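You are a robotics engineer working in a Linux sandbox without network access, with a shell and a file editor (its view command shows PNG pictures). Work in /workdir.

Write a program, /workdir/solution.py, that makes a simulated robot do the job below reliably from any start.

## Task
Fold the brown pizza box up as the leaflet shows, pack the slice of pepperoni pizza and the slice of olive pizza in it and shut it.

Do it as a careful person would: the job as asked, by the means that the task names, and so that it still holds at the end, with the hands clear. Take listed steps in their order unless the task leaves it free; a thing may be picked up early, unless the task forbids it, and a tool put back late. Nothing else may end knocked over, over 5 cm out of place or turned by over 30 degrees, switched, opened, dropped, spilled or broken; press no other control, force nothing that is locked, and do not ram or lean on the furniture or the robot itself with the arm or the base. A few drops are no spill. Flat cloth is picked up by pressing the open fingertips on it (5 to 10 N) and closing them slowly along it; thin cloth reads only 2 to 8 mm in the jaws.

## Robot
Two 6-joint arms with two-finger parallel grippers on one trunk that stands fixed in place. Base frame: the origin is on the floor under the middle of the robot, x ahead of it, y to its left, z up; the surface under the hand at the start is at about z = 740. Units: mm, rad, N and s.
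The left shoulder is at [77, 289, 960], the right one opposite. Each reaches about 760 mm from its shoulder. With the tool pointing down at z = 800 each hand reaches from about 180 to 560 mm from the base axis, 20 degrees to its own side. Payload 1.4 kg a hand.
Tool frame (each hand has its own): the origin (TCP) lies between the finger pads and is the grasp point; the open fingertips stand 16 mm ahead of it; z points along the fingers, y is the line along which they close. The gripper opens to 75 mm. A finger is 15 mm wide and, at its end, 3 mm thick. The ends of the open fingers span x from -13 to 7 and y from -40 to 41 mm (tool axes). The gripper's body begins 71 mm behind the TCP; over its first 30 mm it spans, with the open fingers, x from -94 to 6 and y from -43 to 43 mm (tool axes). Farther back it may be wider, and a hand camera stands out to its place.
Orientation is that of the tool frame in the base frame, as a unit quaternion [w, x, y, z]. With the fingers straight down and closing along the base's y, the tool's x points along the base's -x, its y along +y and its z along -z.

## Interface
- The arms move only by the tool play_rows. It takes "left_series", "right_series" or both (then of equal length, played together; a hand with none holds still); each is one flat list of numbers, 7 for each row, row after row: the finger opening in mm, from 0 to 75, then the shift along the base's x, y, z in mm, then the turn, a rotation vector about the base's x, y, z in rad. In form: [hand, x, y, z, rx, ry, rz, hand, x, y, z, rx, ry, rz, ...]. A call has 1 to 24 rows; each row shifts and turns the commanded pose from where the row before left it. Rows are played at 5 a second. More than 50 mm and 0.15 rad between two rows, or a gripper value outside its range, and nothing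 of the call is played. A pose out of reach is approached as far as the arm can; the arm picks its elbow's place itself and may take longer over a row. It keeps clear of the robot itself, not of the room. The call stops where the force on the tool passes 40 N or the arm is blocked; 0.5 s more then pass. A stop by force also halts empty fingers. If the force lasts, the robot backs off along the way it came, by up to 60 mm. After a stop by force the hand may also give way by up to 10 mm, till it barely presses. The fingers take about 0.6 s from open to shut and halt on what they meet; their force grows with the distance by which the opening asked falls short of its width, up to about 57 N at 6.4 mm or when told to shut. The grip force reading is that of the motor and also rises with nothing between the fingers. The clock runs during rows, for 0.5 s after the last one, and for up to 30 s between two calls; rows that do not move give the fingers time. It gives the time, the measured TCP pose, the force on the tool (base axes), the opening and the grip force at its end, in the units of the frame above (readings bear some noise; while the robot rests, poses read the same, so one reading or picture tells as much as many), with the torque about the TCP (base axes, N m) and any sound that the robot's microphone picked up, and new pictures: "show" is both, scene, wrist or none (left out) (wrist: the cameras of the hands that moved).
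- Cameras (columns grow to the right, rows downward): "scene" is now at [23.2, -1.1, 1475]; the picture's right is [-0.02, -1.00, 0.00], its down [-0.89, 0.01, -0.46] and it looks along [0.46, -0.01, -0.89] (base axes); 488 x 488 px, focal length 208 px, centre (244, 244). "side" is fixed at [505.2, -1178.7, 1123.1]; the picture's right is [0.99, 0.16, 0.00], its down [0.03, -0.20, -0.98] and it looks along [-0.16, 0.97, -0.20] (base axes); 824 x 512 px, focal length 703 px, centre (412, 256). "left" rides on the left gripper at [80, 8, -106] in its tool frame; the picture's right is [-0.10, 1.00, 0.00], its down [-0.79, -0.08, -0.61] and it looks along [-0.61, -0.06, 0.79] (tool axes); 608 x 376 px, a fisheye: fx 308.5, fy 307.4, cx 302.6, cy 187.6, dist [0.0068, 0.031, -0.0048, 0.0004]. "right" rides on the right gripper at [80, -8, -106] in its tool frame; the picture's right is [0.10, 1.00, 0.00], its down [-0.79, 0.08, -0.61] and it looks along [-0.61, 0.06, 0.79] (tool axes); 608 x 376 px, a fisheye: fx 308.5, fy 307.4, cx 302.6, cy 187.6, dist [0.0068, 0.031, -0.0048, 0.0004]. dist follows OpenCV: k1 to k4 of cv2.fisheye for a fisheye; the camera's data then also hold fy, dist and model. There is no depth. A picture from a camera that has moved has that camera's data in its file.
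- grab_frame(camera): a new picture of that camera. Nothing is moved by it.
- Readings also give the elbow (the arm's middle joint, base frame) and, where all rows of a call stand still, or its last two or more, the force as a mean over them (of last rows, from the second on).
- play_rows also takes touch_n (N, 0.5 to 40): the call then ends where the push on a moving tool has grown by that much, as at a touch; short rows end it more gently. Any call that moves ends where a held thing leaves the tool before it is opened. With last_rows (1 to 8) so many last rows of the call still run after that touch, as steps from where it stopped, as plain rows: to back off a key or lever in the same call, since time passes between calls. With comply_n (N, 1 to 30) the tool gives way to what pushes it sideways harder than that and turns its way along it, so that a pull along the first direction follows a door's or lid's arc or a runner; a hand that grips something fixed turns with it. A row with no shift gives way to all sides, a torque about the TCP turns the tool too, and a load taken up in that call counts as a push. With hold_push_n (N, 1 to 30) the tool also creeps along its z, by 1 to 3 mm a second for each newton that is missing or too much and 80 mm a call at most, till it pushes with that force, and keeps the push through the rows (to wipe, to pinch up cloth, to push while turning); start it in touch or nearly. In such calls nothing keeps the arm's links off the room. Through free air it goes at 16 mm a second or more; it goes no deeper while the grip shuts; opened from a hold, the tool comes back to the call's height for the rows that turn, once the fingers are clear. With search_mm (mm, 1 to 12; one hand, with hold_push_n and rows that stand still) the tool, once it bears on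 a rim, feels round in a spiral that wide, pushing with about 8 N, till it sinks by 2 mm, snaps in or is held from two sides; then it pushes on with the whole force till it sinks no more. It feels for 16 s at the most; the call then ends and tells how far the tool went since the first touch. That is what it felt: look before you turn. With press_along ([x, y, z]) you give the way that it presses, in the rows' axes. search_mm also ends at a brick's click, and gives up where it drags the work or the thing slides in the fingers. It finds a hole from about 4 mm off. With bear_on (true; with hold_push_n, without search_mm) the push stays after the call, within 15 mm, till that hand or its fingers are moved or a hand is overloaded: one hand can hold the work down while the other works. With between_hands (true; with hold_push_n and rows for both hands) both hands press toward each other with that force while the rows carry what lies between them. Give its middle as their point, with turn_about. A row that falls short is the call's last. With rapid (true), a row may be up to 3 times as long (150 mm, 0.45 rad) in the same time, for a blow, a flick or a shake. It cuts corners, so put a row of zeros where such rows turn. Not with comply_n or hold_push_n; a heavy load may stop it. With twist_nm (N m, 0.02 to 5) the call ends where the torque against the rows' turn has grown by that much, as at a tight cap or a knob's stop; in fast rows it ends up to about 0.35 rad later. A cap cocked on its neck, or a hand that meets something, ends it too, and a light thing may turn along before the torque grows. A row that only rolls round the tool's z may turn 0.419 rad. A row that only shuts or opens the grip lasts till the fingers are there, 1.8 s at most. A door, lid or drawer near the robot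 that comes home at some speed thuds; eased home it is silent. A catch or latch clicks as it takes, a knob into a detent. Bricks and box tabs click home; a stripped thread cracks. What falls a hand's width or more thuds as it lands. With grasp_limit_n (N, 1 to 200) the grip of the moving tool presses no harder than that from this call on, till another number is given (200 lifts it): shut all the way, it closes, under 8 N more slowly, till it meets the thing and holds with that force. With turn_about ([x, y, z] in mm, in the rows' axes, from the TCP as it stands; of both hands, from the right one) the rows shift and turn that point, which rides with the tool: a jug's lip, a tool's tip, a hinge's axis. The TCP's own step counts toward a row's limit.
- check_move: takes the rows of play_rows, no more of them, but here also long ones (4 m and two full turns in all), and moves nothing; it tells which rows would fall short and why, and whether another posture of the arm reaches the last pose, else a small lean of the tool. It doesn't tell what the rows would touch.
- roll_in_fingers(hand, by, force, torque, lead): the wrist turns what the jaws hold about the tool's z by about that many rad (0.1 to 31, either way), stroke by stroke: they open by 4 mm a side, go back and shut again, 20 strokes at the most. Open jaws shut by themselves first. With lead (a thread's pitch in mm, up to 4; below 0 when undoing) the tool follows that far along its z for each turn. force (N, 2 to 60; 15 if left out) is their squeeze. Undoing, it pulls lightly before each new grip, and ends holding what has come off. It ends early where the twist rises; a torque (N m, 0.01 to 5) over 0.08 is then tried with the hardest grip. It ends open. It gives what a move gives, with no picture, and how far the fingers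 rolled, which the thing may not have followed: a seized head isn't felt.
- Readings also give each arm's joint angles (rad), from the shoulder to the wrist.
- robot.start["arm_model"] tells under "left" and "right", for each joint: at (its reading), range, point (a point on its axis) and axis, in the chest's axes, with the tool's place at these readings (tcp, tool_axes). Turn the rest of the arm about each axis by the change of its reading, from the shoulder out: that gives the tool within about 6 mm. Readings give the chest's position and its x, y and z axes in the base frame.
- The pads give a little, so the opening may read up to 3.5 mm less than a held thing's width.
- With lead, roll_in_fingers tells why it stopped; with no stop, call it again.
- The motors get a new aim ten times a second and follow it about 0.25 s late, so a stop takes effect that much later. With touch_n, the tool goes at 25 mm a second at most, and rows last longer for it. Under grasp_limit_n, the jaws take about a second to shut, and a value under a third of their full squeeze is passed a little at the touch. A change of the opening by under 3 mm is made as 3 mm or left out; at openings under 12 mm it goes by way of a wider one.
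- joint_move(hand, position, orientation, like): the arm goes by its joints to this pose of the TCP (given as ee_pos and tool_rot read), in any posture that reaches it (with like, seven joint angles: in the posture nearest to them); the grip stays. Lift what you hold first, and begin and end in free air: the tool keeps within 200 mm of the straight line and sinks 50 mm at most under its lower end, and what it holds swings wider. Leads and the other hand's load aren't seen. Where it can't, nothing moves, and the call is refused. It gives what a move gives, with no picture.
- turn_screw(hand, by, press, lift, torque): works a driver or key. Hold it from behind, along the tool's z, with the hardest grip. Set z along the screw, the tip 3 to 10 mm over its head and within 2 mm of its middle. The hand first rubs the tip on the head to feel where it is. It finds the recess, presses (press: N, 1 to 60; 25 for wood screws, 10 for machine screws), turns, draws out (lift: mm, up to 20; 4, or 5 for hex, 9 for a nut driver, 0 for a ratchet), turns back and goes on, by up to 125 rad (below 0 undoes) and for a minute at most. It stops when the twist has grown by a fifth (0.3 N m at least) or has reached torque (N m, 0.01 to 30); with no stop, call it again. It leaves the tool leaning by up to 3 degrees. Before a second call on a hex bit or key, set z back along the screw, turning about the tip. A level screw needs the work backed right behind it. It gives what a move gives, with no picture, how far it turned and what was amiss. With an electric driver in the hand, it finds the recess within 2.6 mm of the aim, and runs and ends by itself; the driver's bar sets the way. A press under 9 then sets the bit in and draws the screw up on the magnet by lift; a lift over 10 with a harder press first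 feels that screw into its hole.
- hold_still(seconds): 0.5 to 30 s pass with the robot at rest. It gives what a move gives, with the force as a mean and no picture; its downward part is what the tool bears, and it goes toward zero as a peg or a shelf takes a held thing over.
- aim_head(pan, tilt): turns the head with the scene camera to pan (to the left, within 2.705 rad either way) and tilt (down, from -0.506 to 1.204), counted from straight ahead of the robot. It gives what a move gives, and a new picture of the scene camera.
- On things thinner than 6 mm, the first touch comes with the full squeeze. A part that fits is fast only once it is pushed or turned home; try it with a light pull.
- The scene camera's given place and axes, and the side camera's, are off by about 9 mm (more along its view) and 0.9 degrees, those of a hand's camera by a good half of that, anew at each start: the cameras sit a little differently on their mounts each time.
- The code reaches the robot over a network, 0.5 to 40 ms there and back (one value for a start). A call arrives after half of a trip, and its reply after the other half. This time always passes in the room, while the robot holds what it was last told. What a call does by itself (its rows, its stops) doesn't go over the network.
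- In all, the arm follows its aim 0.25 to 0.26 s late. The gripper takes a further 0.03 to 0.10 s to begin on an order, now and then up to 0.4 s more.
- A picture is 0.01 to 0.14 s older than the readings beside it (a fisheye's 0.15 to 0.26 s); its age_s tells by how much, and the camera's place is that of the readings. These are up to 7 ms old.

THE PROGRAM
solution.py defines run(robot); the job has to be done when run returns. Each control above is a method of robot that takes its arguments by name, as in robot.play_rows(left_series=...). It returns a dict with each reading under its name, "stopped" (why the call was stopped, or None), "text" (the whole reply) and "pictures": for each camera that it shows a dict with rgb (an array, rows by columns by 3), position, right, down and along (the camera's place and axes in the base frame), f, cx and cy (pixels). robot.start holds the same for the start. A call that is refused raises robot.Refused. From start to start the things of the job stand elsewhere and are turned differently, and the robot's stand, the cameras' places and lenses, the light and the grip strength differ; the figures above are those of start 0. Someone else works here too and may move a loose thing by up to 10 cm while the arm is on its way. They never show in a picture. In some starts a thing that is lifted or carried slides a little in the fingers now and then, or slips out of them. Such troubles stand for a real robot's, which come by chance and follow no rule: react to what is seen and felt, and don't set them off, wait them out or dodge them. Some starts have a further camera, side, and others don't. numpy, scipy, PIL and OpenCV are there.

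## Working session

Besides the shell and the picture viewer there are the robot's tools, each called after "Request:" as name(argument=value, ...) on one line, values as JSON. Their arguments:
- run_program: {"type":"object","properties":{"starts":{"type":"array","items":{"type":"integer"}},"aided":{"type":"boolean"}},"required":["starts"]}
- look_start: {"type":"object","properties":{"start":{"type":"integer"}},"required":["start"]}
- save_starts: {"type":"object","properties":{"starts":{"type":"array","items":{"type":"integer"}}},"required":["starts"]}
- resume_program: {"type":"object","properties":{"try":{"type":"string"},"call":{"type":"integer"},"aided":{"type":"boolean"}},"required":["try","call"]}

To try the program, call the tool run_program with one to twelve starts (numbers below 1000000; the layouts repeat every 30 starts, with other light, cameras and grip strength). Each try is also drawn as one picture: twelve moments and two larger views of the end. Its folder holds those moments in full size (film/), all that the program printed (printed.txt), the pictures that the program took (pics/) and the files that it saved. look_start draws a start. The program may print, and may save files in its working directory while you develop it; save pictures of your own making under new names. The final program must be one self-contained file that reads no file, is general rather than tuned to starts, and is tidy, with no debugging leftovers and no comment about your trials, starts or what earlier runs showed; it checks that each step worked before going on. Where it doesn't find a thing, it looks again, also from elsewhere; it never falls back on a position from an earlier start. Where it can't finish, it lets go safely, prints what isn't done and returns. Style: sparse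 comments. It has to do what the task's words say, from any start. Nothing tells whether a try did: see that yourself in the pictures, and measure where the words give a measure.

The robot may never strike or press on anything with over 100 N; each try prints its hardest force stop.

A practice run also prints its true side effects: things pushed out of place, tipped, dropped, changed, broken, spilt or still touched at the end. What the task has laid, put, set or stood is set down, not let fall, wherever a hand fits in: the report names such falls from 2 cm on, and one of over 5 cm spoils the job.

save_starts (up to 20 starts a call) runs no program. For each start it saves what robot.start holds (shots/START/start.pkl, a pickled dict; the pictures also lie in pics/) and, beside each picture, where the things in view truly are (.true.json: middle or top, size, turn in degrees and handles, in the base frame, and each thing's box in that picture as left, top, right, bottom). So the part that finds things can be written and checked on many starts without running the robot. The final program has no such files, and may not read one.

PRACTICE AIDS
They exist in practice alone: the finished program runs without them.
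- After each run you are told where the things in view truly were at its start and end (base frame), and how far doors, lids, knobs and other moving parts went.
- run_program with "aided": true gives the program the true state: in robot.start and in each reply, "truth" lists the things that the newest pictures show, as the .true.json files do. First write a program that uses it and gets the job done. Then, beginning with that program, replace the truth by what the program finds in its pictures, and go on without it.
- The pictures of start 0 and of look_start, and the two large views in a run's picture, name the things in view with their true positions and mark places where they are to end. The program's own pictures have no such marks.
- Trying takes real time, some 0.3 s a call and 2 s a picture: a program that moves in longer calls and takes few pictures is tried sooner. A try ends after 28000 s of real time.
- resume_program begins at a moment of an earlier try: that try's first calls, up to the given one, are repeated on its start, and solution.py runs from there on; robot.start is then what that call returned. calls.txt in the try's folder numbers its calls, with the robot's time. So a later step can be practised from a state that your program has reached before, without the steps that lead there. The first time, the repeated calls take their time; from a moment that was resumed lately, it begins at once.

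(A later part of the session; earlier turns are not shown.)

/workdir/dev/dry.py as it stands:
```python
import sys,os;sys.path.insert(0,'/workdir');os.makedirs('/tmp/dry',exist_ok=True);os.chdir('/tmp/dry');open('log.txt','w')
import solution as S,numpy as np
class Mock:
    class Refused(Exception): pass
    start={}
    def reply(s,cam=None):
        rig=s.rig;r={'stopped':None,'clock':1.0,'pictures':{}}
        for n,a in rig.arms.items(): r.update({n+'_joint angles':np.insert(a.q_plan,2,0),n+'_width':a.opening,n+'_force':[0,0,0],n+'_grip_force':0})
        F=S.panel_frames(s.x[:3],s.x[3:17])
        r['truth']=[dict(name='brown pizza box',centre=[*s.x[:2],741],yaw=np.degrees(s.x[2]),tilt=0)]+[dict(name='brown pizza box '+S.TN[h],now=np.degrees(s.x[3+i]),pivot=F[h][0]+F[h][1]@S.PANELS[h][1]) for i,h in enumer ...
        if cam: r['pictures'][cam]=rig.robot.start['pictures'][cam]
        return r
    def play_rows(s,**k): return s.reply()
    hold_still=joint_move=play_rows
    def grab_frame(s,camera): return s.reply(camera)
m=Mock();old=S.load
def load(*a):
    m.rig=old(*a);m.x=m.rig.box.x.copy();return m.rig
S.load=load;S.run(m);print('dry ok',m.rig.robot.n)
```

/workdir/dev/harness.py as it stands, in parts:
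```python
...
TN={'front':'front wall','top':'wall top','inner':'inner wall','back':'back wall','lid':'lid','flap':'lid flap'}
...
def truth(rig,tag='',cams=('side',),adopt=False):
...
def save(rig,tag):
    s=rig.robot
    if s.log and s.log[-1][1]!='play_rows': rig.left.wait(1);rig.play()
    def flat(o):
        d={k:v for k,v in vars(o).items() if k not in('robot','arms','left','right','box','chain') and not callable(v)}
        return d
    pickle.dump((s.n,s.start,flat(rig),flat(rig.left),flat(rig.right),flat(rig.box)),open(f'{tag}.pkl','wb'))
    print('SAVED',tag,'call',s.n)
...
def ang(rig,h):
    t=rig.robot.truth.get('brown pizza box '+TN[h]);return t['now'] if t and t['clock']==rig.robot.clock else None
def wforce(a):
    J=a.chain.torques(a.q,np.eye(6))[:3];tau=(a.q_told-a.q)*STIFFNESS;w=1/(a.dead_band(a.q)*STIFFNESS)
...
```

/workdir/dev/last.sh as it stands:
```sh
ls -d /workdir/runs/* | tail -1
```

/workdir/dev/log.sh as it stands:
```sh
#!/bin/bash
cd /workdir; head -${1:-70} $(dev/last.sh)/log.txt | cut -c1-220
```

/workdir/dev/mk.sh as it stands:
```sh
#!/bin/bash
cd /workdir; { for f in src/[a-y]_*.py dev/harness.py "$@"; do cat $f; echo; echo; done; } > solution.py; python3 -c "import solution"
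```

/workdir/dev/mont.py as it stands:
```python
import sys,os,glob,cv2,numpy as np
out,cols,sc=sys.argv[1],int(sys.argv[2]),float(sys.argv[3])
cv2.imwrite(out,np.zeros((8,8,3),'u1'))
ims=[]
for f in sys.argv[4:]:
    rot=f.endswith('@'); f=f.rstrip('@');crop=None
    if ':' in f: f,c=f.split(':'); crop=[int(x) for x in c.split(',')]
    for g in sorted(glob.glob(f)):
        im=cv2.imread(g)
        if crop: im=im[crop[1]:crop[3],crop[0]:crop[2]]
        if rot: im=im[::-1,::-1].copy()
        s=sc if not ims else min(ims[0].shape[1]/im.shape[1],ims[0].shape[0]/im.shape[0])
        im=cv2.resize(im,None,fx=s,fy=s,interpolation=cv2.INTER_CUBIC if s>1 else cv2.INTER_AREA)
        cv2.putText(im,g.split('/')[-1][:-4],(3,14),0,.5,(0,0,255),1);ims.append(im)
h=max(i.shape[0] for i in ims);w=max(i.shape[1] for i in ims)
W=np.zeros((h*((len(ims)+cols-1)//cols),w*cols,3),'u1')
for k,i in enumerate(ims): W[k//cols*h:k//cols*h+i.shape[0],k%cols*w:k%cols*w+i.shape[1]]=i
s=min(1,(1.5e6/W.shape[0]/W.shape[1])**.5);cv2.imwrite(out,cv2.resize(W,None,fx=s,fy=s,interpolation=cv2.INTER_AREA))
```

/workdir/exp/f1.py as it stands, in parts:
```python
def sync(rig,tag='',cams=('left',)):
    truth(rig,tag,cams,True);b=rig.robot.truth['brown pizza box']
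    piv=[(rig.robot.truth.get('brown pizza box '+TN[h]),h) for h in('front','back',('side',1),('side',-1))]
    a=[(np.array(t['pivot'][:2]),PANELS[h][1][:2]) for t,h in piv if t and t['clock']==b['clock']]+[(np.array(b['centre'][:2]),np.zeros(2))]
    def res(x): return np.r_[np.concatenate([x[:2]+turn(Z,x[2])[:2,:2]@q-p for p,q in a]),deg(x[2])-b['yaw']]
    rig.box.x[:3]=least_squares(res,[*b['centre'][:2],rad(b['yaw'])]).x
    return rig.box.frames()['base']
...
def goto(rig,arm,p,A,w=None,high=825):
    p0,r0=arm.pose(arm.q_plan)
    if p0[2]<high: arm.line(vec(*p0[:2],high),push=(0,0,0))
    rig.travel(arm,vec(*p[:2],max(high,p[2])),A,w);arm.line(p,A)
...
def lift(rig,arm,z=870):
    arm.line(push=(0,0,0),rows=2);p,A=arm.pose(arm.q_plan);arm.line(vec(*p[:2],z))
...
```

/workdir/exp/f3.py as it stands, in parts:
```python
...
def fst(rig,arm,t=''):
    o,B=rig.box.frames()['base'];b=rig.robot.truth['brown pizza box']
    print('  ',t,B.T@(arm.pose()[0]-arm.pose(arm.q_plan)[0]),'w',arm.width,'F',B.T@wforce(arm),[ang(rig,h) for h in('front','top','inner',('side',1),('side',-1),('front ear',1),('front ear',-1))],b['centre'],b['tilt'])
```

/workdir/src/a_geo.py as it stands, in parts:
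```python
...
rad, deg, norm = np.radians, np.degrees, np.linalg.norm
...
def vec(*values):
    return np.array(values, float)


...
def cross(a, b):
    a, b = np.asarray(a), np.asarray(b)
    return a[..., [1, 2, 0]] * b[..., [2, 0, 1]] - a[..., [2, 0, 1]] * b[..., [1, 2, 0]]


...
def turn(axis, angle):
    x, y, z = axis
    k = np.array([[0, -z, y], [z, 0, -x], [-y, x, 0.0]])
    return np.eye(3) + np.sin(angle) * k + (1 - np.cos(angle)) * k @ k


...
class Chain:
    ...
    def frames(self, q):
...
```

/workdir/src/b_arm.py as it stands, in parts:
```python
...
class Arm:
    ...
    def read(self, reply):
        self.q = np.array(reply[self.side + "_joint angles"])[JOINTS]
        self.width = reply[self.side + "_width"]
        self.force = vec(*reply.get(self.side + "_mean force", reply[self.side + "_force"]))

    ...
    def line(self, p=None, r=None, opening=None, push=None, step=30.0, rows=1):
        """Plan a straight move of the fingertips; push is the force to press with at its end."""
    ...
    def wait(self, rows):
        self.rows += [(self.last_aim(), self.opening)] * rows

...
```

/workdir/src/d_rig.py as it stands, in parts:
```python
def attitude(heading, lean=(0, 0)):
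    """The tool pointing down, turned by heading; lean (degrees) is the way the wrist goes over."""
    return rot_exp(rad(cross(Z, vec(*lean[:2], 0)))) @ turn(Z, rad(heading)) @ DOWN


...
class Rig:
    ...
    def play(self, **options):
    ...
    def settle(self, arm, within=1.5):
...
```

Request:
resume_program(try="036_start22", call=330, aided=true)

```text
start 22: the program ran to its end; ended at 631 s after 42 calls; force stops 0; side effects: pizza box is still touched; pizza box inner is still touched; picture: runs/037_start22/film.png
truly, at the start (base frame, mm): brown pizza box middle [331.0, 124.0, 741.0], turned 3.0 degrees; slice of pepperoni pizza middle [505.0, -343.0, 761.0], turned -105.0 degrees; brown pizza box inside top [330.0, 125.0, 743.0], turned 3.0 degrees; slice of olive pizza middle [513.0, -236.0, 761.0], turned 77.0 degrees; brown pizza box front wall middle [336.0, 8.0, 741.0], turned to -0.0 degrees (shut 90.0, open 0.0); brown pizza box left side middle [220.0, 119.0, 741.0], turned to 0.0 degrees (shut 90.0, open 0.0); brown pizza box wall top middle [337.0, -19.0, 741.0], turned to -0.0 degrees (shut 90.0, open 0.0); brown pizza box left front ear middle [225.0, 1.0, 741.0], turned to -0.0 degrees (shut 90.0, open 0.0); brown pizza box right side middle [441.0, 129.0, 741.0], turned to 0.0 degrees (shut 90.0, open 0.0); wooden serving board middle [509.0, -290.0, 746.0], turned -5.0 degrees; brown pizza box inner wall middle [338.0, -46.0, 741.0], turned to 0.0 degrees (shut 90.0, open 0.0); brown pizza box back wall middle [325.0, 239.0, 741.0], turned to -0.0 degrees (shut 90.0, open 0.0); brown pizza box right front ear middle [446.0, 11.0, 741.0], turned to -0.0 degrees (shut 90.0, open 0.0); brown pizza box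 left back ear middle [215.0, 234.0, 741.0], turned to 0.0 degrees (shut 90.0, open 0.0); brown pizza box right back ear middle [436.0, 244.0, 741.0], turned to 0.0 degrees (shut 90.0, open 0.0); brown pizza box lid middle [320.0, 350.0, 741.0], turned to 0.0 degrees (shut 90.0, open 0.0)
truly, at the end (base frame, mm): brown pizza box middle [399.0, 148.0, 741.0], turned -7.0 degrees; slice of pepperoni pizza middle [505.0, -343.0, 761.0], turned -105.0 degrees; brown pizza box inside top [399.0, 150.0, 743.0], turned -7.0 degrees; slice of olive pizza middle [513.0, -236.0, 761.0], turned 77.0 degrees; brown pizza box wall top middle [386.0, 46.0, 792.0], turned to 2.5 degrees (shut 90.0, open 0.0); brown pizza box inner wall middle [389.0, 69.0, 796.0], turned to 97.8 degrees (shut 90.0, open 0.0); brown pizza box front wall middle [387.0, 52.0, 765.0], turned to 77.4 degrees (shut 90.0, open 0.0); brown pizza box left back ear middle [346.0, 245.0, 770.0], turned to 88.3 degrees (shut 90.0, open 0.0); brown pizza box back wall middle [413.0, 263.0, 741.0], turned to 0.0 degrees (shut 90.0, open 0.0); brown pizza box left front ear middle [326.0, 67.0, 770.0], turned to 86.6 degrees (shut 90.0, open 0.0); brown pizza box right front ear middle [449.0, 52.0, 770.0], turned to 86.6 degrees (shut 90.0, open 0.0); brown pizza box right back ear middle [474.0, 230.0, 770.0], turned to 86.5 degrees (shut 90.0, open 0.0); brown pizza box left side middle [308.0, 160.0, 765.0], turned to 79.4 degrees (shut 90.0, open 0.0); brown pizza box right side middle [489.0, 137.0, 765.0], turned to 79.4 degrees (shut 90.0, open 0.0); brown pizza box lid middle [426.0, 373.0, 741.0], turned to -0.0 degrees (shut 90.0, open 0.0); brown pizza box left lid wing middle [327.0, 388.0, 742.0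], turned to 0.0 degrees (shut 90.0, open 0.0)
truly, parts that move: brown pizza box front wall turns from 90 (shut) to 0 (open) degrees: -0 at the start, -0.1 to 94.2 on the way, 77.4 at the end; brown pizza box left side turns from 90 (shut) to 0 (open) degrees: 0 at the start, 0 to 79.4 on the way, 79.4 at the end; brown pizza box wall top turns from 90 (shut) to 0 (open) degrees: -0 at the start, -0 to 13.5 on the way, 2.5 at the end; brown pizza box left front ear turns from 90 (shut) to 0 (open) degrees: -0 at the start, -0 to 106.4 on the way, 86.6 at the end; brown pizza box right side turns from 90 (shut) to 0 (open) degrees: 0 at the start, 0 to 91.4 on the way, 79.4 at the end; brown pizza box inner wall turns from 90 (shut) to 0 (open) degrees: 0 at the start, 0 to 154.9 on the way, 97.8 at the end; brown pizza box back wall turns from 90 (shut) to 0 (open) degrees: -0 at the start, -0.1 to -0 on the way, 0 at the end; brown pizza box right front ear turns from 90 (shut) to 0 (open) degrees: -0 at the start, -0 to 113 on the way, 86.6 at the end
```

```bash
cd /workdir && dev/log.sh
```

```text
T 331 584s drag: box [407.0, 174.0, 742.0] -7.0 t0 front=23 top=2 inner=83 lid? flap? s+=80 fe+=78 be+=86 w+? s-=72 fe-=80 be-=88 w-?
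T 334 590s dragged: box [396.0, 150.0, 742.0] -7.0 t0 front=22 top=1 inner=83 flap? s+=80 fe+=78 be+=86 w+? s-=72 fe-=80 be-=88 w-?
T 336 594s : box [398.0, 149.0, 741.0] -7.0 t0 front=22 top=1 inner=83 flap? s+=82 fe+=78 be+=86 w+? s-=72 fe-=80 be-=88
   50 0.6 [1.7 7.4 9. ] w 66.2 F [-0.1  0.8  1.5] [59.0, 1.4, 82.6, 79.3, 71.7, 81.5, 79.8] [399.0, 149.0, 741.0] 0
   80 2.0 [0.7 6.7 5.6] w 66.2 F [-0.2  2.3 -1.5] [85.5, 1.1, 77.3, 78.4, 71.7, 88.5, 96.6] [399.0, 149.0, 741.0] 0
   87 1.7 [1.2 1.4 4.3] w 66.2 F [-0.1  2.6 -1.7] [85.8, 1.0, 77.2, 78.4, 71.7, 88.5, 97.1] [399.0, 149.0, 741.0] 0
   close 0.9 [0.3 1.7 4. ] w 36.7 F [-0.4 -0.8  3.8] [86.6, 0.4, 74.3, 78.4, 72.7, 88.7, 93.9] [399.0, 149.0, 741.0] 0
T 349 612s : box [399.0, 149.0, 741.0] -7.0 t0 front=87 inner=74 flap? s+=78 fe+=89 be+=86 w+? s-=73 fe-=94 be-=88
SAVED up call 350
   90 0.8 [0.3 0.8 7.3] w 32.4 F [ 0.8  2.8 -4.9] [88.3, 0.4, 74.2, 78.4, 72.9, 89.2, 96.4] [399.0, 148.0, 741.0] 0
   105 -0.6 [ 1.4  2.8 12.3] w 32.4 F [  1.5   4.2 -11.5] [90.7, 0.3, 73.8, 78.4, 73.3, 91.0, 99.8] [399.0, 148.0, 741.0] 0
   120 -2.7 [ 1.5  4.4 13.7] w 26.4 F [  1.4   1.5 -13.5] [93.8, 1.7, 77.8, 77.8, 75.5, 109.6, 105.7] [399.0, 148.0, 741.0] 0
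T 359 620s : box [399.0, 148.0, 741.0] -7.0 t0 front=94 top=2 inner=78 flap? s+=78 fe+=110 be+=86 w+? s-=76 fe-=106 be-=88
   135 -4.1 [ 3.2  1.3 15.9] w 22.1 F [  1.5   0.2 -15.9] [93.1, 1.2, 85.0, 77.7, 77.2, 104.2, 105.8] [399.0, 148.0, 741.0] 0
   150 -4.3 [ 3.9  1.5 20.4] w 17.0 F [  1.3  -1.1 -15.4] [93.0, 1.0, 86.9, 78.0, 77.9, 103.8, 105.8] [399.0, 148.0, 741.0] 0
   165 -2.3 [ 2.9 -3.4 24.5] w 9.6 F [  1.2  -0.2 -13.8] [83.3, 2.1, 95.6, 78.9, 79.0, 87.9, 93.0] [399.0, 148.0, 741.0] 0
   180 1.3 [ 3.3 -8.  25.6] w 2.9 F [  1.2   3.1 -14.5] [77.4, 2.5, 97.7, 79.4, 79.4, 86.6, 86.6] [399.0, 148.0, 741.0] 0
T 371 630s : box [399.0, 148.0, 741.0] -7.0 t0 front=77 top=2 inner=98 flap? s+=79 fe+=87 be+=86 w+? s-=79 fe-=87 be-=88
SAVED sq call 372
```

```bash
cd /workdir && python3 dev/mont.py dev/m.png 2 1 'runs/037_start22/v/035[89]*' 'runs/037_start22/v/037*'
```

```text
(no output)
```

View /workdir/dev/m.png

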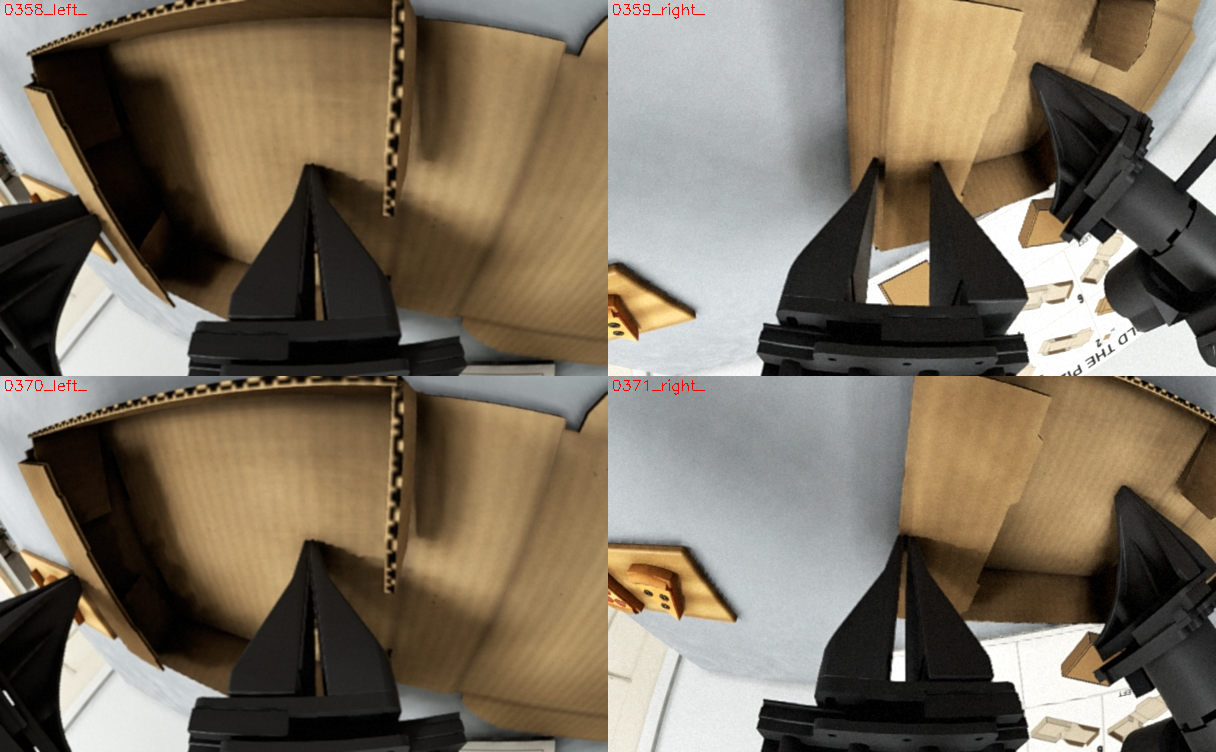

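```bash
cd /workdir && cat > exp/e23.py <<'E'
def run(robot):
    rig=load(robot,'037_start22/up',Rig);L,R=rig.left,rig.right
    o,B=sync(rig,'',('right',));W=lambda p:o+B@p;S={'F':1.5,'D':0}
    L.line(r=B@attitude(0,(-22,14)));rig.play();fst(rig,R,'holder')
    def pose(f,rho,l,w):
        c=vec(0,np.cos(rad(l)),np.sin(rad(l)));d=lambda a:vec(0,-np.cos(rad(a)),np.sin(rad(a)))
        p=vec(0,-91.5,0)+55*d(f)-1.4*d(f+90)-(55-rho)*d(max(f,90-l))
        return W(p+c*w/2+Z*1.5),B@attitude(0,(0,-l))@turn(Y,-rad(15)),w
    def put(f,rho,l,w,sq=0,n=1,rows=2,tag=''):
        p,A,w=pose(f,rho,l,w)
        for i in range(n+1):
            R.line(p,A,w-sq,push=np.r_[B@vec(0,S['F'],-S['D']),B@vec(-S['D']*w/2,0,0)],rows=rows if i==0 else 1)
            R.wait(1);rig.play(grasp_limit_n=25);e=B.T@(p-R.pose()[0]);S['F']+=np.clip(.15*e[1],-1.5,1.5)
            if abs(e[1])<1.5: break
        fst(rig,R,f"{tag} {S['F']:.1f}")
    put(86,42,30,42)
    for b in range(90,181,15):
        l=np.interp(b,[100,170],[30,0]);r=np.interp(b,[90,170],[35,30]);y,z=1.4+r*np.sin(rad(b))-1.4*np.cos(rad(b)),55+r*np.cos(rad(b))+1.4*np.sin(rad(b))
        S['D']=np.interp(b,[90,120,180],[2,4,3]);put(86,z-y*np.tan(rad(l)),l,max(y/np.cos(rad(l)),8.4),sq=6*(b==180),tag=b)
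        if b in(120,180): truth(rig,'',('left','right'))
    save(rig,'sq')
E
dev/mk.sh exp/f[1234].py exp/e23.py && python3 dev/dry.py
```

```text
dry ok 365
```

Request:
resume_program(try="037_start22", call=350, aided=true)

```text
start 22: the program ran to its end; ended at 631 s after 22 calls; force stops 0; side effects: pizza box is still touched; pizza box inner is still touched; picture: runs/038_start22/film.png
truly, at the start (base frame, mm): brown pizza box middle [331.0, 124.0, 741.0], turned 3.0 degrees; slice of pepperoni pizza middle [505.0, -343.0, 761.0], turned -105.0 degrees; brown pizza box inside top [330.0, 125.0, 743.0], turned 3.0 degrees; slice of olive pizza middle [513.0, -236.0, 761.0], turned 77.0 degrees; brown pizza box front wall middle [336.0, 8.0, 741.0], turned to -0.0 degrees (shut 90.0, open 0.0); brown pizza box left side middle [220.0, 119.0, 741.0], turned to 0.0 degrees (shut 90.0, open 0.0); brown pizza box wall top middle [337.0, -19.0, 741.0], turned to -0.0 degrees (shut 90.0, open 0.0); brown pizza box left front ear middle [225.0, 1.0, 741.0], turned to -0.0 degrees (shut 90.0, open 0.0); brown pizza box right side middle [441.0, 129.0, 741.0], turned to 0.0 degrees (shut 90.0, open 0.0); wooden serving board middle [509.0, -290.0, 746.0], turned -5.0 degrees; brown pizza box inner wall middle [338.0, -46.0, 741.0], turned to 0.0 degrees (shut 90.0, open 0.0); brown pizza box back wall middle [325.0, 239.0, 741.0], turned to -0.0 degrees (shut 90.0, open 0.0); brown pizza box right front ear middle [446.0, 11.0, 741.0], turned to -0.0 degrees (shut 90.0, open 0.0); brown pizza box left back ear middle [215.0, 234.0, 741.0], turned to 0.0 degrees (shut 90.0, open 0.0); brown pizza box right back ear middle [436.0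, 244.0, 741.0], turned to 0.0 degrees (shut 90.0, open 0.0); brown pizza box lid middle [320.0, 350.0, 741.0], turned to 0.0 degrees (shut 90.0, open 0.0)
truly, at the end (base frame, mm): brown pizza box middle [399.0, 148.0, 741.0], turned -7.0 degrees; slice of pepperoni pizza middle [505.0, -343.0, 761.0], turned -105.0 degrees; brown pizza box inside top [399.0, 150.0, 743.0], turned -7.0 degrees; slice of olive pizza middle [513.0, -236.0, 761.0], turned 77.0 degrees; brown pizza box wall top middle [385.0, 40.0, 790.0], turned to 3.4 degrees (shut 90.0, open 0.0); brown pizza box inner wall middle [388.0, 62.0, 795.0], turned to 101.0 degrees (shut 90.0, open 0.0); brown pizza box front wall middle [386.0, 49.0, 764.0], turned to 69.6 degrees (shut 90.0, open 0.0); brown pizza box left back ear middle [346.0, 245.0, 770.0], turned to 88.3 degrees (shut 90.0, open 0.0); brown pizza box back wall middle [413.0, 263.0, 741.0], turned to 0.0 degrees (shut 90.0, open 0.0); brown pizza box left front ear middle [326.0, 66.0, 770.0], turned to 85.0 degrees (shut 90.0, open 0.0); brown pizza box right front ear middle [449.0, 51.0, 770.0], turned to 85.0 degrees (shut 90.0, open 0.0); brown pizza box left side middle [309.0, 160.0, 765.0], turned to 80.7 degrees (shut 90.0, open 0.0); brown pizza box right back ear middle [473.0, 230.0, 770.0], turned to 86.5 degrees (shut 90.0, open 0.0); brown pizza box right side middle [488.0, 137.0, 765.0], turned to 80.7 degrees (shut 90.0, open 0.0); brown pizza box lid middle [426.0, 373.0, 741.0], turned to -0.0 degrees (shut 90.0, open 0.0); brown pizza box left lid wing middle [327.0, 389.0, 742.0], turned to 0.0 degrees (shut 90.0, open 0.0)
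truly, parts that move: brown pizza box front wall turns from 90 (shut) to 0 (open) degrees: -0 at the start, -0 to 94.2 on the way, 69.6 at the end; brown pizza box left side turns from 90 (shut) to 0 (open) degrees: 0 at the start, 0 to 80.7 on the way, 80.7 at the end; brown pizza box wall top turns from 90 (shut) to 0 (open) degrees: -0 at the start, -0 to 3.4 on the way, 3.4 at the end; brown pizza box left front ear turns from 90 (shut) to 0 (open) degrees: -0 at the start, -0 to 106.3 on the way, 85 at the end; brown pizza box right side turns from 90 (shut) to 0 (open) degrees: 0 at the start, 0 to 82.4 on the way, 80.7 at the end; brown pizza box inner wall turns from 90 (shut) to 0 (open) degrees: 0 at the start, 0 to 101 on the way, 101 at the end; brown pizza box back wall turns from 90 (shut) to 0 (open) degrees: -0 at the start, -0 to -0 on the way, 0 at the end; brown pizza box right front ear turns from 90 (shut) to 0 (open) degrees: -0 at the start, -0 to 112.5 on the way, 85 at the end
```

```bash
cd /workdir && dev/log.sh
```

```text
T 351 613s : box [399.0, 149.0, 741.0] -7.0 t0 front=87 inner=74 flap? s+=78 fe+=89 be+=86 w+? s-=73 fe-=94 be-=88
   holder [0.7 1.2 4. ] w 36.7 F [-0.2 -0.2  2.8] [86.5, 0.4, 74.3, 78.4, 72.7, 88.7, 93.8] [399.0, 148.0, 741.0] 0
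    1.4 [-0.9  1.5  6.2] w 42.0 F [ 0.7  3.3 -2.7] [85.3, 0.4, 74.3, 78.4, 72.7, 88.4, 91.9] [399.0, 148.0, 741.0] 0
   90 0.6 [-0.1  3.5 12.2] w 42.0 F [ 1.3  4.7 -8.2] [90.5, 0.3, 73.5, 78.4, 73.2, 90.3, 99.3] [399.0, 148.0, 741.0] 0
   105 -0.9 [ 1.5  4.6 17.9] w 38.6 F [  2.1   5.4 -14.3] [93.3, 0.3, 73.0, 78.1, 73.8, 106.6, 103.3] [399.0, 149.0, 741.0] 0
   120 -2.5 [ 1.2  5.5 20.2] w 33.1 F [  2.1   3.1 -15.9] [94.0, 1.7, 74.1, 77.9, 74.6, 111.7, 105.0] [399.0, 149.0, 741.0] 0
T 361 622s : box [399.0, 149.0, 741.0] -7.0 t0 front=94 top=2 inner=74 flap? s+=78 fe+=112 be+=86 w+? s-=75 fe-=105 be-=88
   135 -4.1 [ 2.9  4.9 22.5] w 27.8 F [  2.1   1.2 -17.9] [94.0, 1.9, 80.1, 77.8, 76.1, 109.3, 106.3] [399.0, 149.0, 741.0] 0
   150 -5.1 [ 3.9  2.7 26.1] w 19.9 F [  1.9  -0.8 -17.9] [93.1, 1.6, 85.0, 77.7, 77.4, 104.1, 105.8] [399.0, 148.0, 741.0] 0
   165 -3.8 [ 4.5 -6.3 29.7] w 10.8 F [  1.3  -1.3 -15.9] [80.4, 2.3, 97.8, 79.5, 79.5, 87.3, 89.1] [399.0, 148.0, 741.0] 0
   180 -0.8 [  3.3 -11.6  29.8] w 1.9 F [  1.3   1.3 -16. ] [69.6, 3.4, 100.9, 80.6, 80.6, 85.0, 85.0] [399.0, 148.0, 741.0] 0
T 371 631s : box [399.0, 148.0, 741.0] -7.0 t0 front=70 top=3 inner=101 flap? s+=81 fe+=85 be+=86 w+? s-=81 fe-=85 be-=88
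SAVED sq call 372
```

```bash
cd /workdir
cat > exp/f5.py <<'E'
def clamp(rig,L,h=-90,lean=20):
    o,B=sync(rig,'',('side',));A=B@attitude(h,(0,lean*np.sign(h)));heel=A@vec(-75,0,-61)
    def put(z,N,w,**k): L.line(o+B@vec(0,89.5,z)-heel,A,w,push=np.r_[-N*Z,cross(heel,-N*Z)],**k)
    goto(rig,L,o+B@vec(0,89.5,75)-heel,A,75);rig.settle(L,1)
    for z,N,w in((58,0,75),(52,0,75),(50,4,75),(48,5,65),(46,5,55),(44,6,45),(44,18,45)):
        put(z,N,w,step=5,rows=3);L.wait(1);rig.play(grasp_limit_n=12);fst(rig,L,(z,N))
        if z==52 or N==18: truth(rig,'',('left','side','right'))
E
cat > exp/e24.py <<'E'
def run(robot):
    rig=load(robot,'036_start22/front',Rig);L,R=rig.left,rig.right
    o,B=sync(rig,'',('side',));lift(rig,L,850);L.line(o+B@vec(0,150,110));rig.play()
    goto(rig,R,o+B@vec(0,-150,90),B@attitude(0,(0,-35))@turn(Y,-rad(15)),75);rig.play()
    clamp(rig,L);save(rig,'clamp')
E
dev/mk.sh exp/f[1-5].py exp/e24.py && python3 dev/dry.py
```

```text
dry ok 349
```

Request:
resume_program(try="036_start22", call=330, aided=true)

```text
start 22: the program ran to its end; ended at 608 s after 22 calls; force stops 0; side effects: pizza box right back ear is still touched; pizza box left back ear is still touched; picture: runs/039_start22/film.png
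truly, at the start (base frame, mm): brown pizza box middle [331.0, 124.0, 741.0], turned 3.0 degrees; slice of pepperoni pizza middle [505.0, -343.0, 761.0], turned -105.0 degrees; brown pizza box inside top [330.0, 125.0, 743.0], turned 3.0 degrees; slice of olive pizza middle [513.0, -236.0, 761.0], turned 77.0 degrees; brown pizza box front wall middle [336.0, 8.0, 741.0], turned to -0.0 degrees (shut 90.0, open 0.0); brown pizza box left side middle [220.0, 119.0, 741.0], turned to 0.0 degrees (shut 90.0, open 0.0); brown pizza box wall top middle [337.0, -19.0, 741.0], turned to -0.0 degrees (shut 90.0, open 0.0); brown pizza box left front ear middle [225.0, 1.0, 741.0], turned to -0.0 degrees (shut 90.0, open 0.0); brown pizza box right side middle [441.0, 129.0, 741.0], turned to 0.0 degrees (shut 90.0, open 0.0); wooden serving board middle [509.0, -290.0, 746.0], turned -5.0 degrees; brown pizza box inner wall middle [338.0, -46.0, 741.0], turned to 0.0 degrees (shut 90.0, open 0.0); brown pizza box back wall middle [325.0, 239.0, 741.0], turned to -0.0 degrees (shut 90.0, open 0.0); brown pizza box right front ear middle [446.0, 11.0, 741.0], turned to -0.0 degrees (shut 90.0, open 0.0); brown pizza box left back ear middle [215.0, 234.0, 741.0], turned to 0.0 degrees (shut 90.0, open 0.0); brown pizza box right back ear middle [436.0, 244.0, 741.0], turned to 0.0 degrees (shut 90.0, open 0.0); brown pizza box lid middle [320.0, 350.0, 741.0], turned to 0.0 degrees (shut 90.0, open 0.0)
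truly, at the end (base frame, mm): brown pizza box middle [404.0, 174.0, 741.0], turned -7.0 degrees; slice of pepperoni pizza middle [505.0, -343.0, 761.0], turned -105.0 degrees; brown pizza box inside top [404.0, 176.0, 743.0], turned -7.0 degrees; slice of olive pizza middle [513.0, -236.0, 761.0], turned 77.0 degrees; brown pizza box lid middle [431.0, 399.0, 742.0], turned to -0.0 degrees (shut 90.0, open 0.0); brown pizza box inner wall middle [388.0, 38.0, 784.0], turned to 82.8 degrees (shut 90.0, open 0.0); brown pizza box back wall middle [417.0, 289.0, 741.0], turned to 0.0 degrees (shut 90.0, open 0.0); brown pizza box wall top middle [387.0, 35.0, 759.0], turned to 1.5 degrees (shut 90.0, open 0.0); brown pizza box right back ear middle [474.0, 257.0, 766.0], turned to 85.5 degrees (shut 90.0, open 0.0); brown pizza box front wall middle [390.0, 61.0, 750.0], turned to 20.3 degrees (shut 90.0, open 0.0); brown pizza box left back ear middle [351.0, 270.0, 769.0], turned to 88.0 degrees (shut 90.0, open 0.0); brown pizza box right lid wing middle [531.0, 390.0, 742.0], turned to 0.0 degrees (shut 90.0, open 0.0); brown pizza box left front ear middle [332.0, 89.0, 770.0], turned to 79.9 degrees (shut 90.0, open 0.0); brown pizza box right front ear middle [451.0, 74.0, 766.0], turned to 77.9 degrees (shut 90.0, open 0.0); brown pizza box left lid wing middle [331.0, 414.0, 742.0], turned to 0.0 degrees (shut 90.0, open 0.0); brown pizza box lid flap middle [443.0, 504.0, 742.0], turned to 0.0 degrees (shut 90.0, open 0.0)
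truly, parts that move: brown pizza box front wall turns from 90 (shut) to 0 (open) degrees: -0 at the start, -0 to 22.8 on the way, 20.3 at the end; brown pizza box left side turns from 90 (shut) to 0 (open) degrees: 0 at the start, 0 to 71.7 on the way, 71.7 at the end; brown pizza box wall top turns from 90 (shut) to 0 (open) degrees: -0 at the start, -0 to 1.5 on the way, 1.5 at the end; brown pizza box left front ear turns from 90 (shut) to 0 (open) degrees: -0 at the start, -0 to 79.9 on the way, 79.9 at the end; brown pizza box right side turns from 90 (shut) to 0 (open) degrees: 0 at the start, 0 to 80 on the way, 80 at the end; brown pizza box inner wall turns from 90 (shut) to 0 (open) degrees: 0 at the start, 0 to 82.9 on the way, 82.8 at the end; brown pizza box back wall turns from 90 (shut) to 0 (open) degrees: -0 at the start, -0 to -0 on the way, 0 at the end; brown pizza box right front ear turns from 90 (shut) to 0 (open) degrees: -0 at the start, -0 to 78 on the way, 77.9 at the end
```

```bash
cd /workdir && dev/log.sh; D=$(dev/last.sh); python3 dev/mont.py dev/m.png 2 .8 "$D/v/*left*" "$D/v/*right*"
```

```text
T 331 584s : box [407.0, 174.0, 742.0] -7.0 t0 front=23 top=2 inner=83 lid? flap? s+=80 fe+=78 be+=86 w+? s-=72 fe-=80 be-=88 w-?
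T 334 590s : box [407.0, 174.0, 742.0] -7.0 t0 front=23 top=2 inner=83 flap? s+? fe+=78 be+=86 s-=72 fe-=80 be-=88
   (58, 0) [ 0.2 -0.1  1. ] w 74.9 F [ 0.8  2.2 -2.5] [22.8, 1.5, 82.9, None, None, 78.0, 79.9] [407.0, 174.0, 742.0] 0
   (52, 0) [-0.1 -0.9  2.4] w 74.9 F [ 1.   2.7 -3.4] [22.8, 1.5, 82.9, None, None, 78.0, 79.9] [407.0, 174.0, 741.0] 0
T 343 600s : box [407.0, 174.0, 741.0] -7.0 t0 front=23 top=2 inner=83 s+? fe+=78 be+=86 s-? fe-=80 be-=88
   (50, 4) [ 3.1 -0.6  0.8] w 74.6 F [ 0.4  2.7 -4.1] [22.8, 1.5, 82.9, None, None, 78.0, 79.9] [403.0, 174.0, 741.0] 0
   (48, 5) [ 2.5 -0.6  1.7] w 64.3 F [ 0.7  2.9 -4.6] [22.8, 1.5, 82.9, None, None, 78.0, 79.9] [404.0, 174.0, 741.0] 0
   (46, 5) [ 2.8 -0.3  2.2] w 54.0 F [ 0.7  2.9 -4.7] [22.7, 1.5, 82.9, None, None, 78.0, 79.9] [404.0, 174.0, 741.0] 0
   (44, 6) [2.6 0.4 2.4] w 46.6 F [ 0.7  2.6 -4.4] [21.9, 1.5, 82.8, None, None, 78.0, 79.9] [404.0, 174.0, 741.0] 0
   (44, 18) [ 2.6 -0.3  1.5] w 45.6 F [ 0.6  3.8 -8. ] [20.3, 1.5, 82.8, None, None, 77.8, 79.9] [404.0, 174.0, 741.0] 0
T 351 607s : box [404.0, 174.0, 741.0] -7.0 t0 front=20 top=2 inner=83 s+? fe+=78 be+=86 s-? fe-=80 be-=88
SAVED clamp call 352
```

View /workdir/dev/m.png

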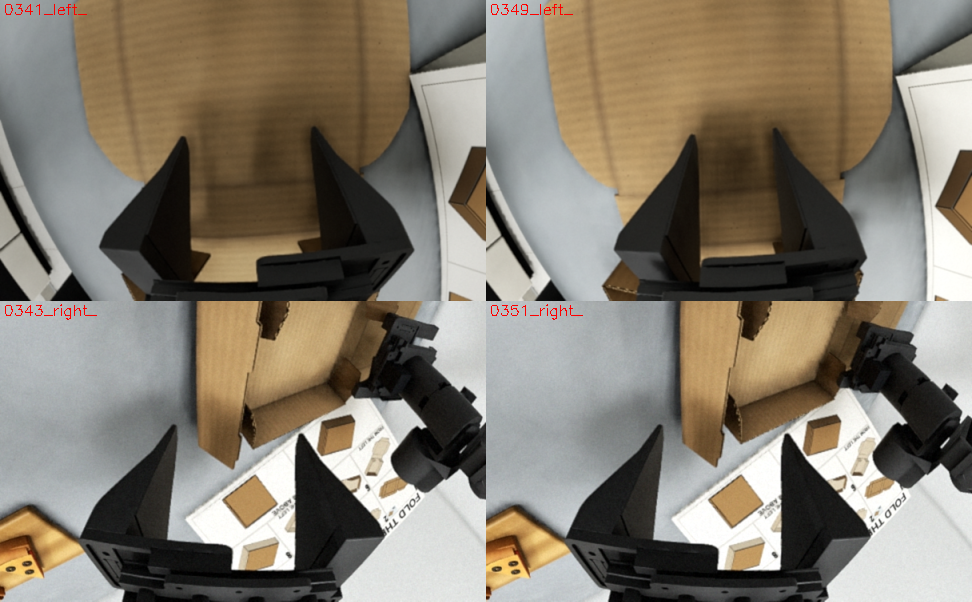

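```bash
cd /workdir && python3 - <<'E'
s=open('dev/harness.py').read()
s=s.replace("""    t=rig.robot.truth.get('brown pizza box '+TN[h]);return t['now'] if t and t['clock']==rig.robot.clock else None
""","""    live=lambda h:(lambda t:t if t and t['clock']==rig.robot.clock else None)(rig.robot.truth.get('brown pizza box '+TN[h]))
    if live(h): return live(h)['now']
    e=h[0]=='side' and (live(('front ear',h[1])) or live(('back ear',h[1])))
    if e:
        a=np.array(e['axis']);a*=np.sign(a[2]);return round(float(deg(np.arctan2(a[2],h[1]*a@rig.box.frames()['base'][1][:,0]))))
""")
open('dev/harness.py','w').write(s)
E
D=$(dev/last.sh); python3 dev/mont.py dev/m.png 3 2.6 "$D/v/*right*:380,0,560,170" "runs/037_start22/v/0371*:410,90,608,277"
```

```text
(no output)
```

View /workdir/dev/m.png

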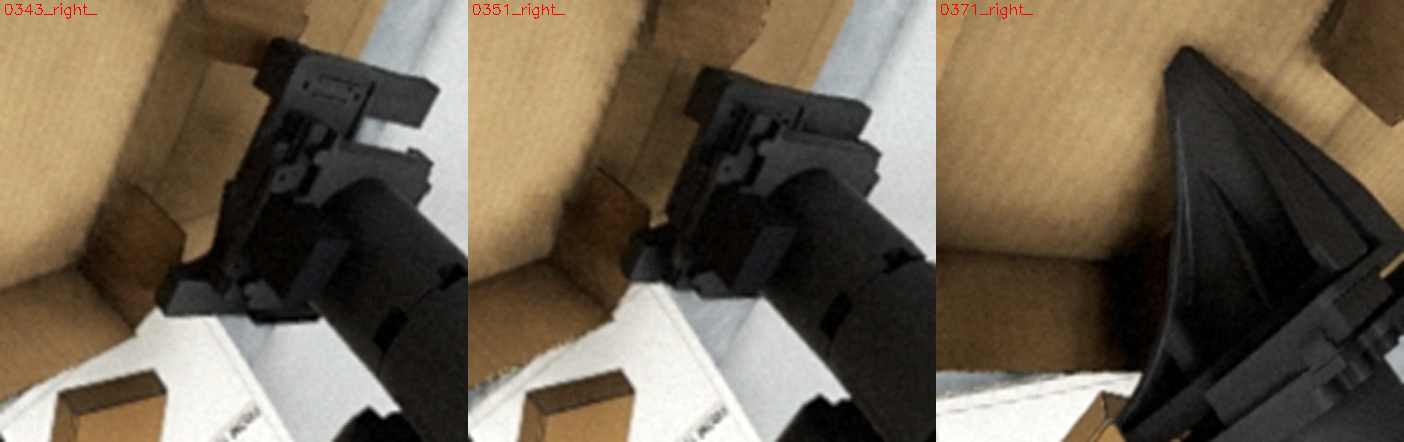

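```bash
cd /workdir && cat > exp/f5.py <<'E'
def clamp(rig,L,h=-90,lean=25,again=False):
    o,B=sync(rig,'',('side',));A=B@attitude(h,(0,lean*np.sign(h)));heel=A@vec(-84,0,-63)
    def put(z,N,w,**k): L.line(o+B@vec(0,89.5,z)-heel,A,w,push=np.r_[-N*Z,cross(heel,-N*Z)],**k)
    if again: put(75,0,75)
    else: goto(rig,L,o+B@vec(0,89.5,75)-heel,A,75)
    rig.settle(L,1)
    for z,N,w in((58,0,75),(52,0,75),(50,4,75),(48,5,68),(46,6,61),(44,8,54),(44,20,54)):
        put(z,N,w,step=5,rows=3);L.wait(1);rig.play(grasp_limit_n=12);p,r=L.pose();fst(rig,L,(z,N,B.T@(p+r@vec(-84,0,-63)-o)))
    truth(rig,'',('right',))
def roll(rig,R,f0,pitch=15):
    o,B=sync(rig,'',('right',));W=lambda p:o+B@p;S={'F':0,'D':0}
    def pose(f,rho,l,w):
        c=vec(0,np.cos(rad(l)),np.sin(rad(l)));d=lambda a:vec(0,-np.cos(rad(a)),np.sin(rad(a)))
        p=vec(0,-91.5,0)+55*d(f)-1.4*d(f+90)-(55-rho)*d(max(f,90-l))
        return W(p+c*w/2+Z*1.5),B@attitude(0,(0,-l))@turn(Y,-rad(pitch)),w
    def put(f,rho,l,w,sq=0,n=1,rows=2,tag=''):
        p,A,w=pose(f,rho,l,w);R.line(p,A,w-sq,push=np.r_[B@vec(0,S['F'],-S['D']),B@vec(-S['D']*w/2*(w<60),0,0)],rows=rows)
        if n: R.wait(1);rig.play(grasp_limit_n=25);fst(rig,R,f"{tag} {S['F']:.1f}")
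    p,A,w=pose(f0,46,30,65);goto(rig,R,p+B@vec(0,-35,45),A,w);R.line(p-B[:,1]*10,step=10);rig.settle(R);put(f0,46,30,65,n=0)
    for f in range(30,91,10): S['F'],S['D']=4*np.sin(rad(f)),-2*np.cos(rad(f));put(f,46,30,65,n=f in(50,90),tag=f)
    put(90,46,30,38,tag='close');truth(rig,'',('right',));save(rig,'up')
    for b in range(90,181,15):
        l=np.interp(b,[100,170],[30,0]);r=np.interp(b,[90,170],[30,27]);y,z=1.4+r*np.sin(rad(b))-1.4*np.cos(rad(b)),55+r*np.cos(rad(b))+1.4*np.sin(rad(b))
        S['F']=np.interp(b,[90,180],[4,5.5]);S['D']=np.interp(b,[90,120,180],[1,3,2]);put(90,z-y*np.tan(rad(l)),l,max(y/np.cos(rad(l)),8.4),sq=6*(b==180),tag=b)
        if b in(120,180): truth(rig,'',('right',))
    R.wait(4);rig.play();fst(rig,R,'end')
E
cat > exp/e25.py <<'E'
def run(robot):
    rig=load(robot,'039_start22/clamp',Rig);L,R=rig.left,rig.right
    clamp(rig,L,again=True);save(rig,'clamp');roll(rig,R,21,22);save(rig,'sq')
E
dev/mk.sh exp/f[1-5].py exp/e25.py && python3 dev/dry.py
```

```text
dry ok 380
```

Request:
resume_program(try="039_start22", call=352, aided=true)

```text
start 22: the program ran to its end; ended at 642 s after 33 calls; force stops 0; side effects: pizza box is still touched; pizza box front is still touched; pizza box roll is still touched; pizza box inner is still touched; pizza box right back ear is still touched; picture: runs/040_start22/film.png
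truly, at the start (base frame, mm): brown pizza box middle [331.0, 124.0, 741.0], turned 3.0 degrees; slice of pepperoni pizza middle [505.0, -343.0, 761.0], turned -105.0 degrees; brown pizza box inside top [330.0, 125.0, 743.0], turned 3.0 degrees; slice of olive pizza middle [513.0, -236.0, 761.0], turned 77.0 degrees; brown pizza box front wall middle [336.0, 8.0, 741.0], turned to -0.0 degrees (shut 90.0, open 0.0); brown pizza box left side middle [220.0, 119.0, 741.0], turned to 0.0 degrees (shut 90.0, open 0.0); brown pizza box wall top middle [337.0, -19.0, 741.0], turned to -0.0 degrees (shut 90.0, open 0.0); brown pizza box left front ear middle [225.0, 1.0, 741.0], turned to -0.0 degrees (shut 90.0, open 0.0); brown pizza box right side middle [441.0, 129.0, 741.0], turned to 0.0 degrees (shut 90.0, open 0.0); wooden serving board middle [509.0, -290.0, 746.0], turned -5.0 degrees; brown pizza box inner wall middle [338.0, -46.0, 741.0], turned to 0.0 degrees (shut 90.0, open 0.0); brown pizza box back wall middle [325.0, 239.0, 741.0], turned to -0.0 degrees (shut 90.0, open 0.0); brown pizza box right front ear middle [446.0, 11.0, 741.0], turned to -0.0 degrees (shut 90.0, open 0.0); brown pizza box left back ear middle [215.0, 234.0, 741.0], turned to 0.0 degrees (shut 90.0, open 0.0); brown pizza box right back ear middle [436.0, 244.0, 741.0], turned to 0.0 degrees (shut 90.0, open 0.0); brown pizza box lid middle [320.0, 350.0, 741.0], turned to 0.0 degrees (shut 90.0, open 0.0)
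truly, at the end (base frame, mm): brown pizza box middle [398.0, 178.0, 760.0], turned -6.0 degrees; slice of pepperoni pizza middle [505.0, -343.0, 761.0], turned -105.0 degrees; brown pizza box inside top [398.0, 180.0, 761.0], turned -6.0 degrees; slice of olive pizza middle [513.0, -236.0, 761.0], turned 77.0 degrees; brown pizza box front wall middle [389.0, 84.0, 802.0], turned to 69.0 degrees (shut 90.0, open 0.0); brown pizza box lid middle [419.0, 401.0, 742.0], turned to -0.1 degrees (shut 90.0, open 0.0); brown pizza box wall top middle [388.0, 80.0, 829.0], turned to -0.7 degrees (shut 90.0, open 0.0); brown pizza box inner wall middle [390.0, 102.0, 840.0], turned to 81.5 degrees (shut 90.0, open 0.0); brown pizza box left front ear middle [326.0, 101.0, 808.0], turned to 83.3 degrees (shut 90.0, open 0.0); brown pizza box right front ear middle [447.0, 90.0, 802.0], turned to 88.1 degrees (shut 90.0, open 0.0); brown pizza box back wall middle [409.0, 291.0, 741.0], turned to 11.7 degrees (shut 90.0, open 0.0); brown pizza box right lid wing middle [520.0, 395.0, 742.0], turned to 0.0 degrees (shut 90.0, open 0.0); brown pizza box right back ear middle [468.0, 270.0, 764.0], turned to 73.4 degrees (shut 90.0, open 0.0); brown pizza box left side middle [306.0, 191.0, 783.0], turned to 76.3 degrees (shut 90.0, open 0.0); brown pizza box right side middle [485.0, 174.0, 783.0], turned to 89.1 degrees (shut 90.0, open 0.0); brown pizza box left lid wing middle [319.0, 414.0, 742.0], turned to 0.0 degrees (shut 90.0, open 0.0)
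truly, parts that move: brown pizza box front wall turns from 90 (shut) to 0 (open) degrees: -0 at the start, -0 to 69 on the way, 69 at the end; brown pizza box left side turns from 90 (shut) to 0 (open) degrees: 0 at the start, 0 to 85.7 on the way, 76.3 at the end; brown pizza box wall top turns from 90 (shut) to 0 (open) degrees: -0 at the start, -1 to 1.5 on the way, -0.7 at the end; brown pizza box left front ear turns from 90 (shut) to 0 (open) degrees: -0 at the start, -0 to 83.3 on the way, 83.3 at the end; brown pizza box right side turns from 90 (shut) to 0 (open) degrees: 0 at the start, 0 to 89.2 on the way, 89.1 at the end; brown pizza box inner wall turns from 90 (shut) to 0 (open) degrees: 0 at the start, 0 to 86.5 on the way, 81.5 at the end; brown pizza box back wall turns from 90 (shut) to 0 (open) degrees: -0 at the start, -0 to 20 on the way, 11.7 at the end; brown pizza box right front ear turns from 90 (shut) to 0 (open) degrees: -0 at the start, -0 to 88.1 on the way, 88.1 at the end
```

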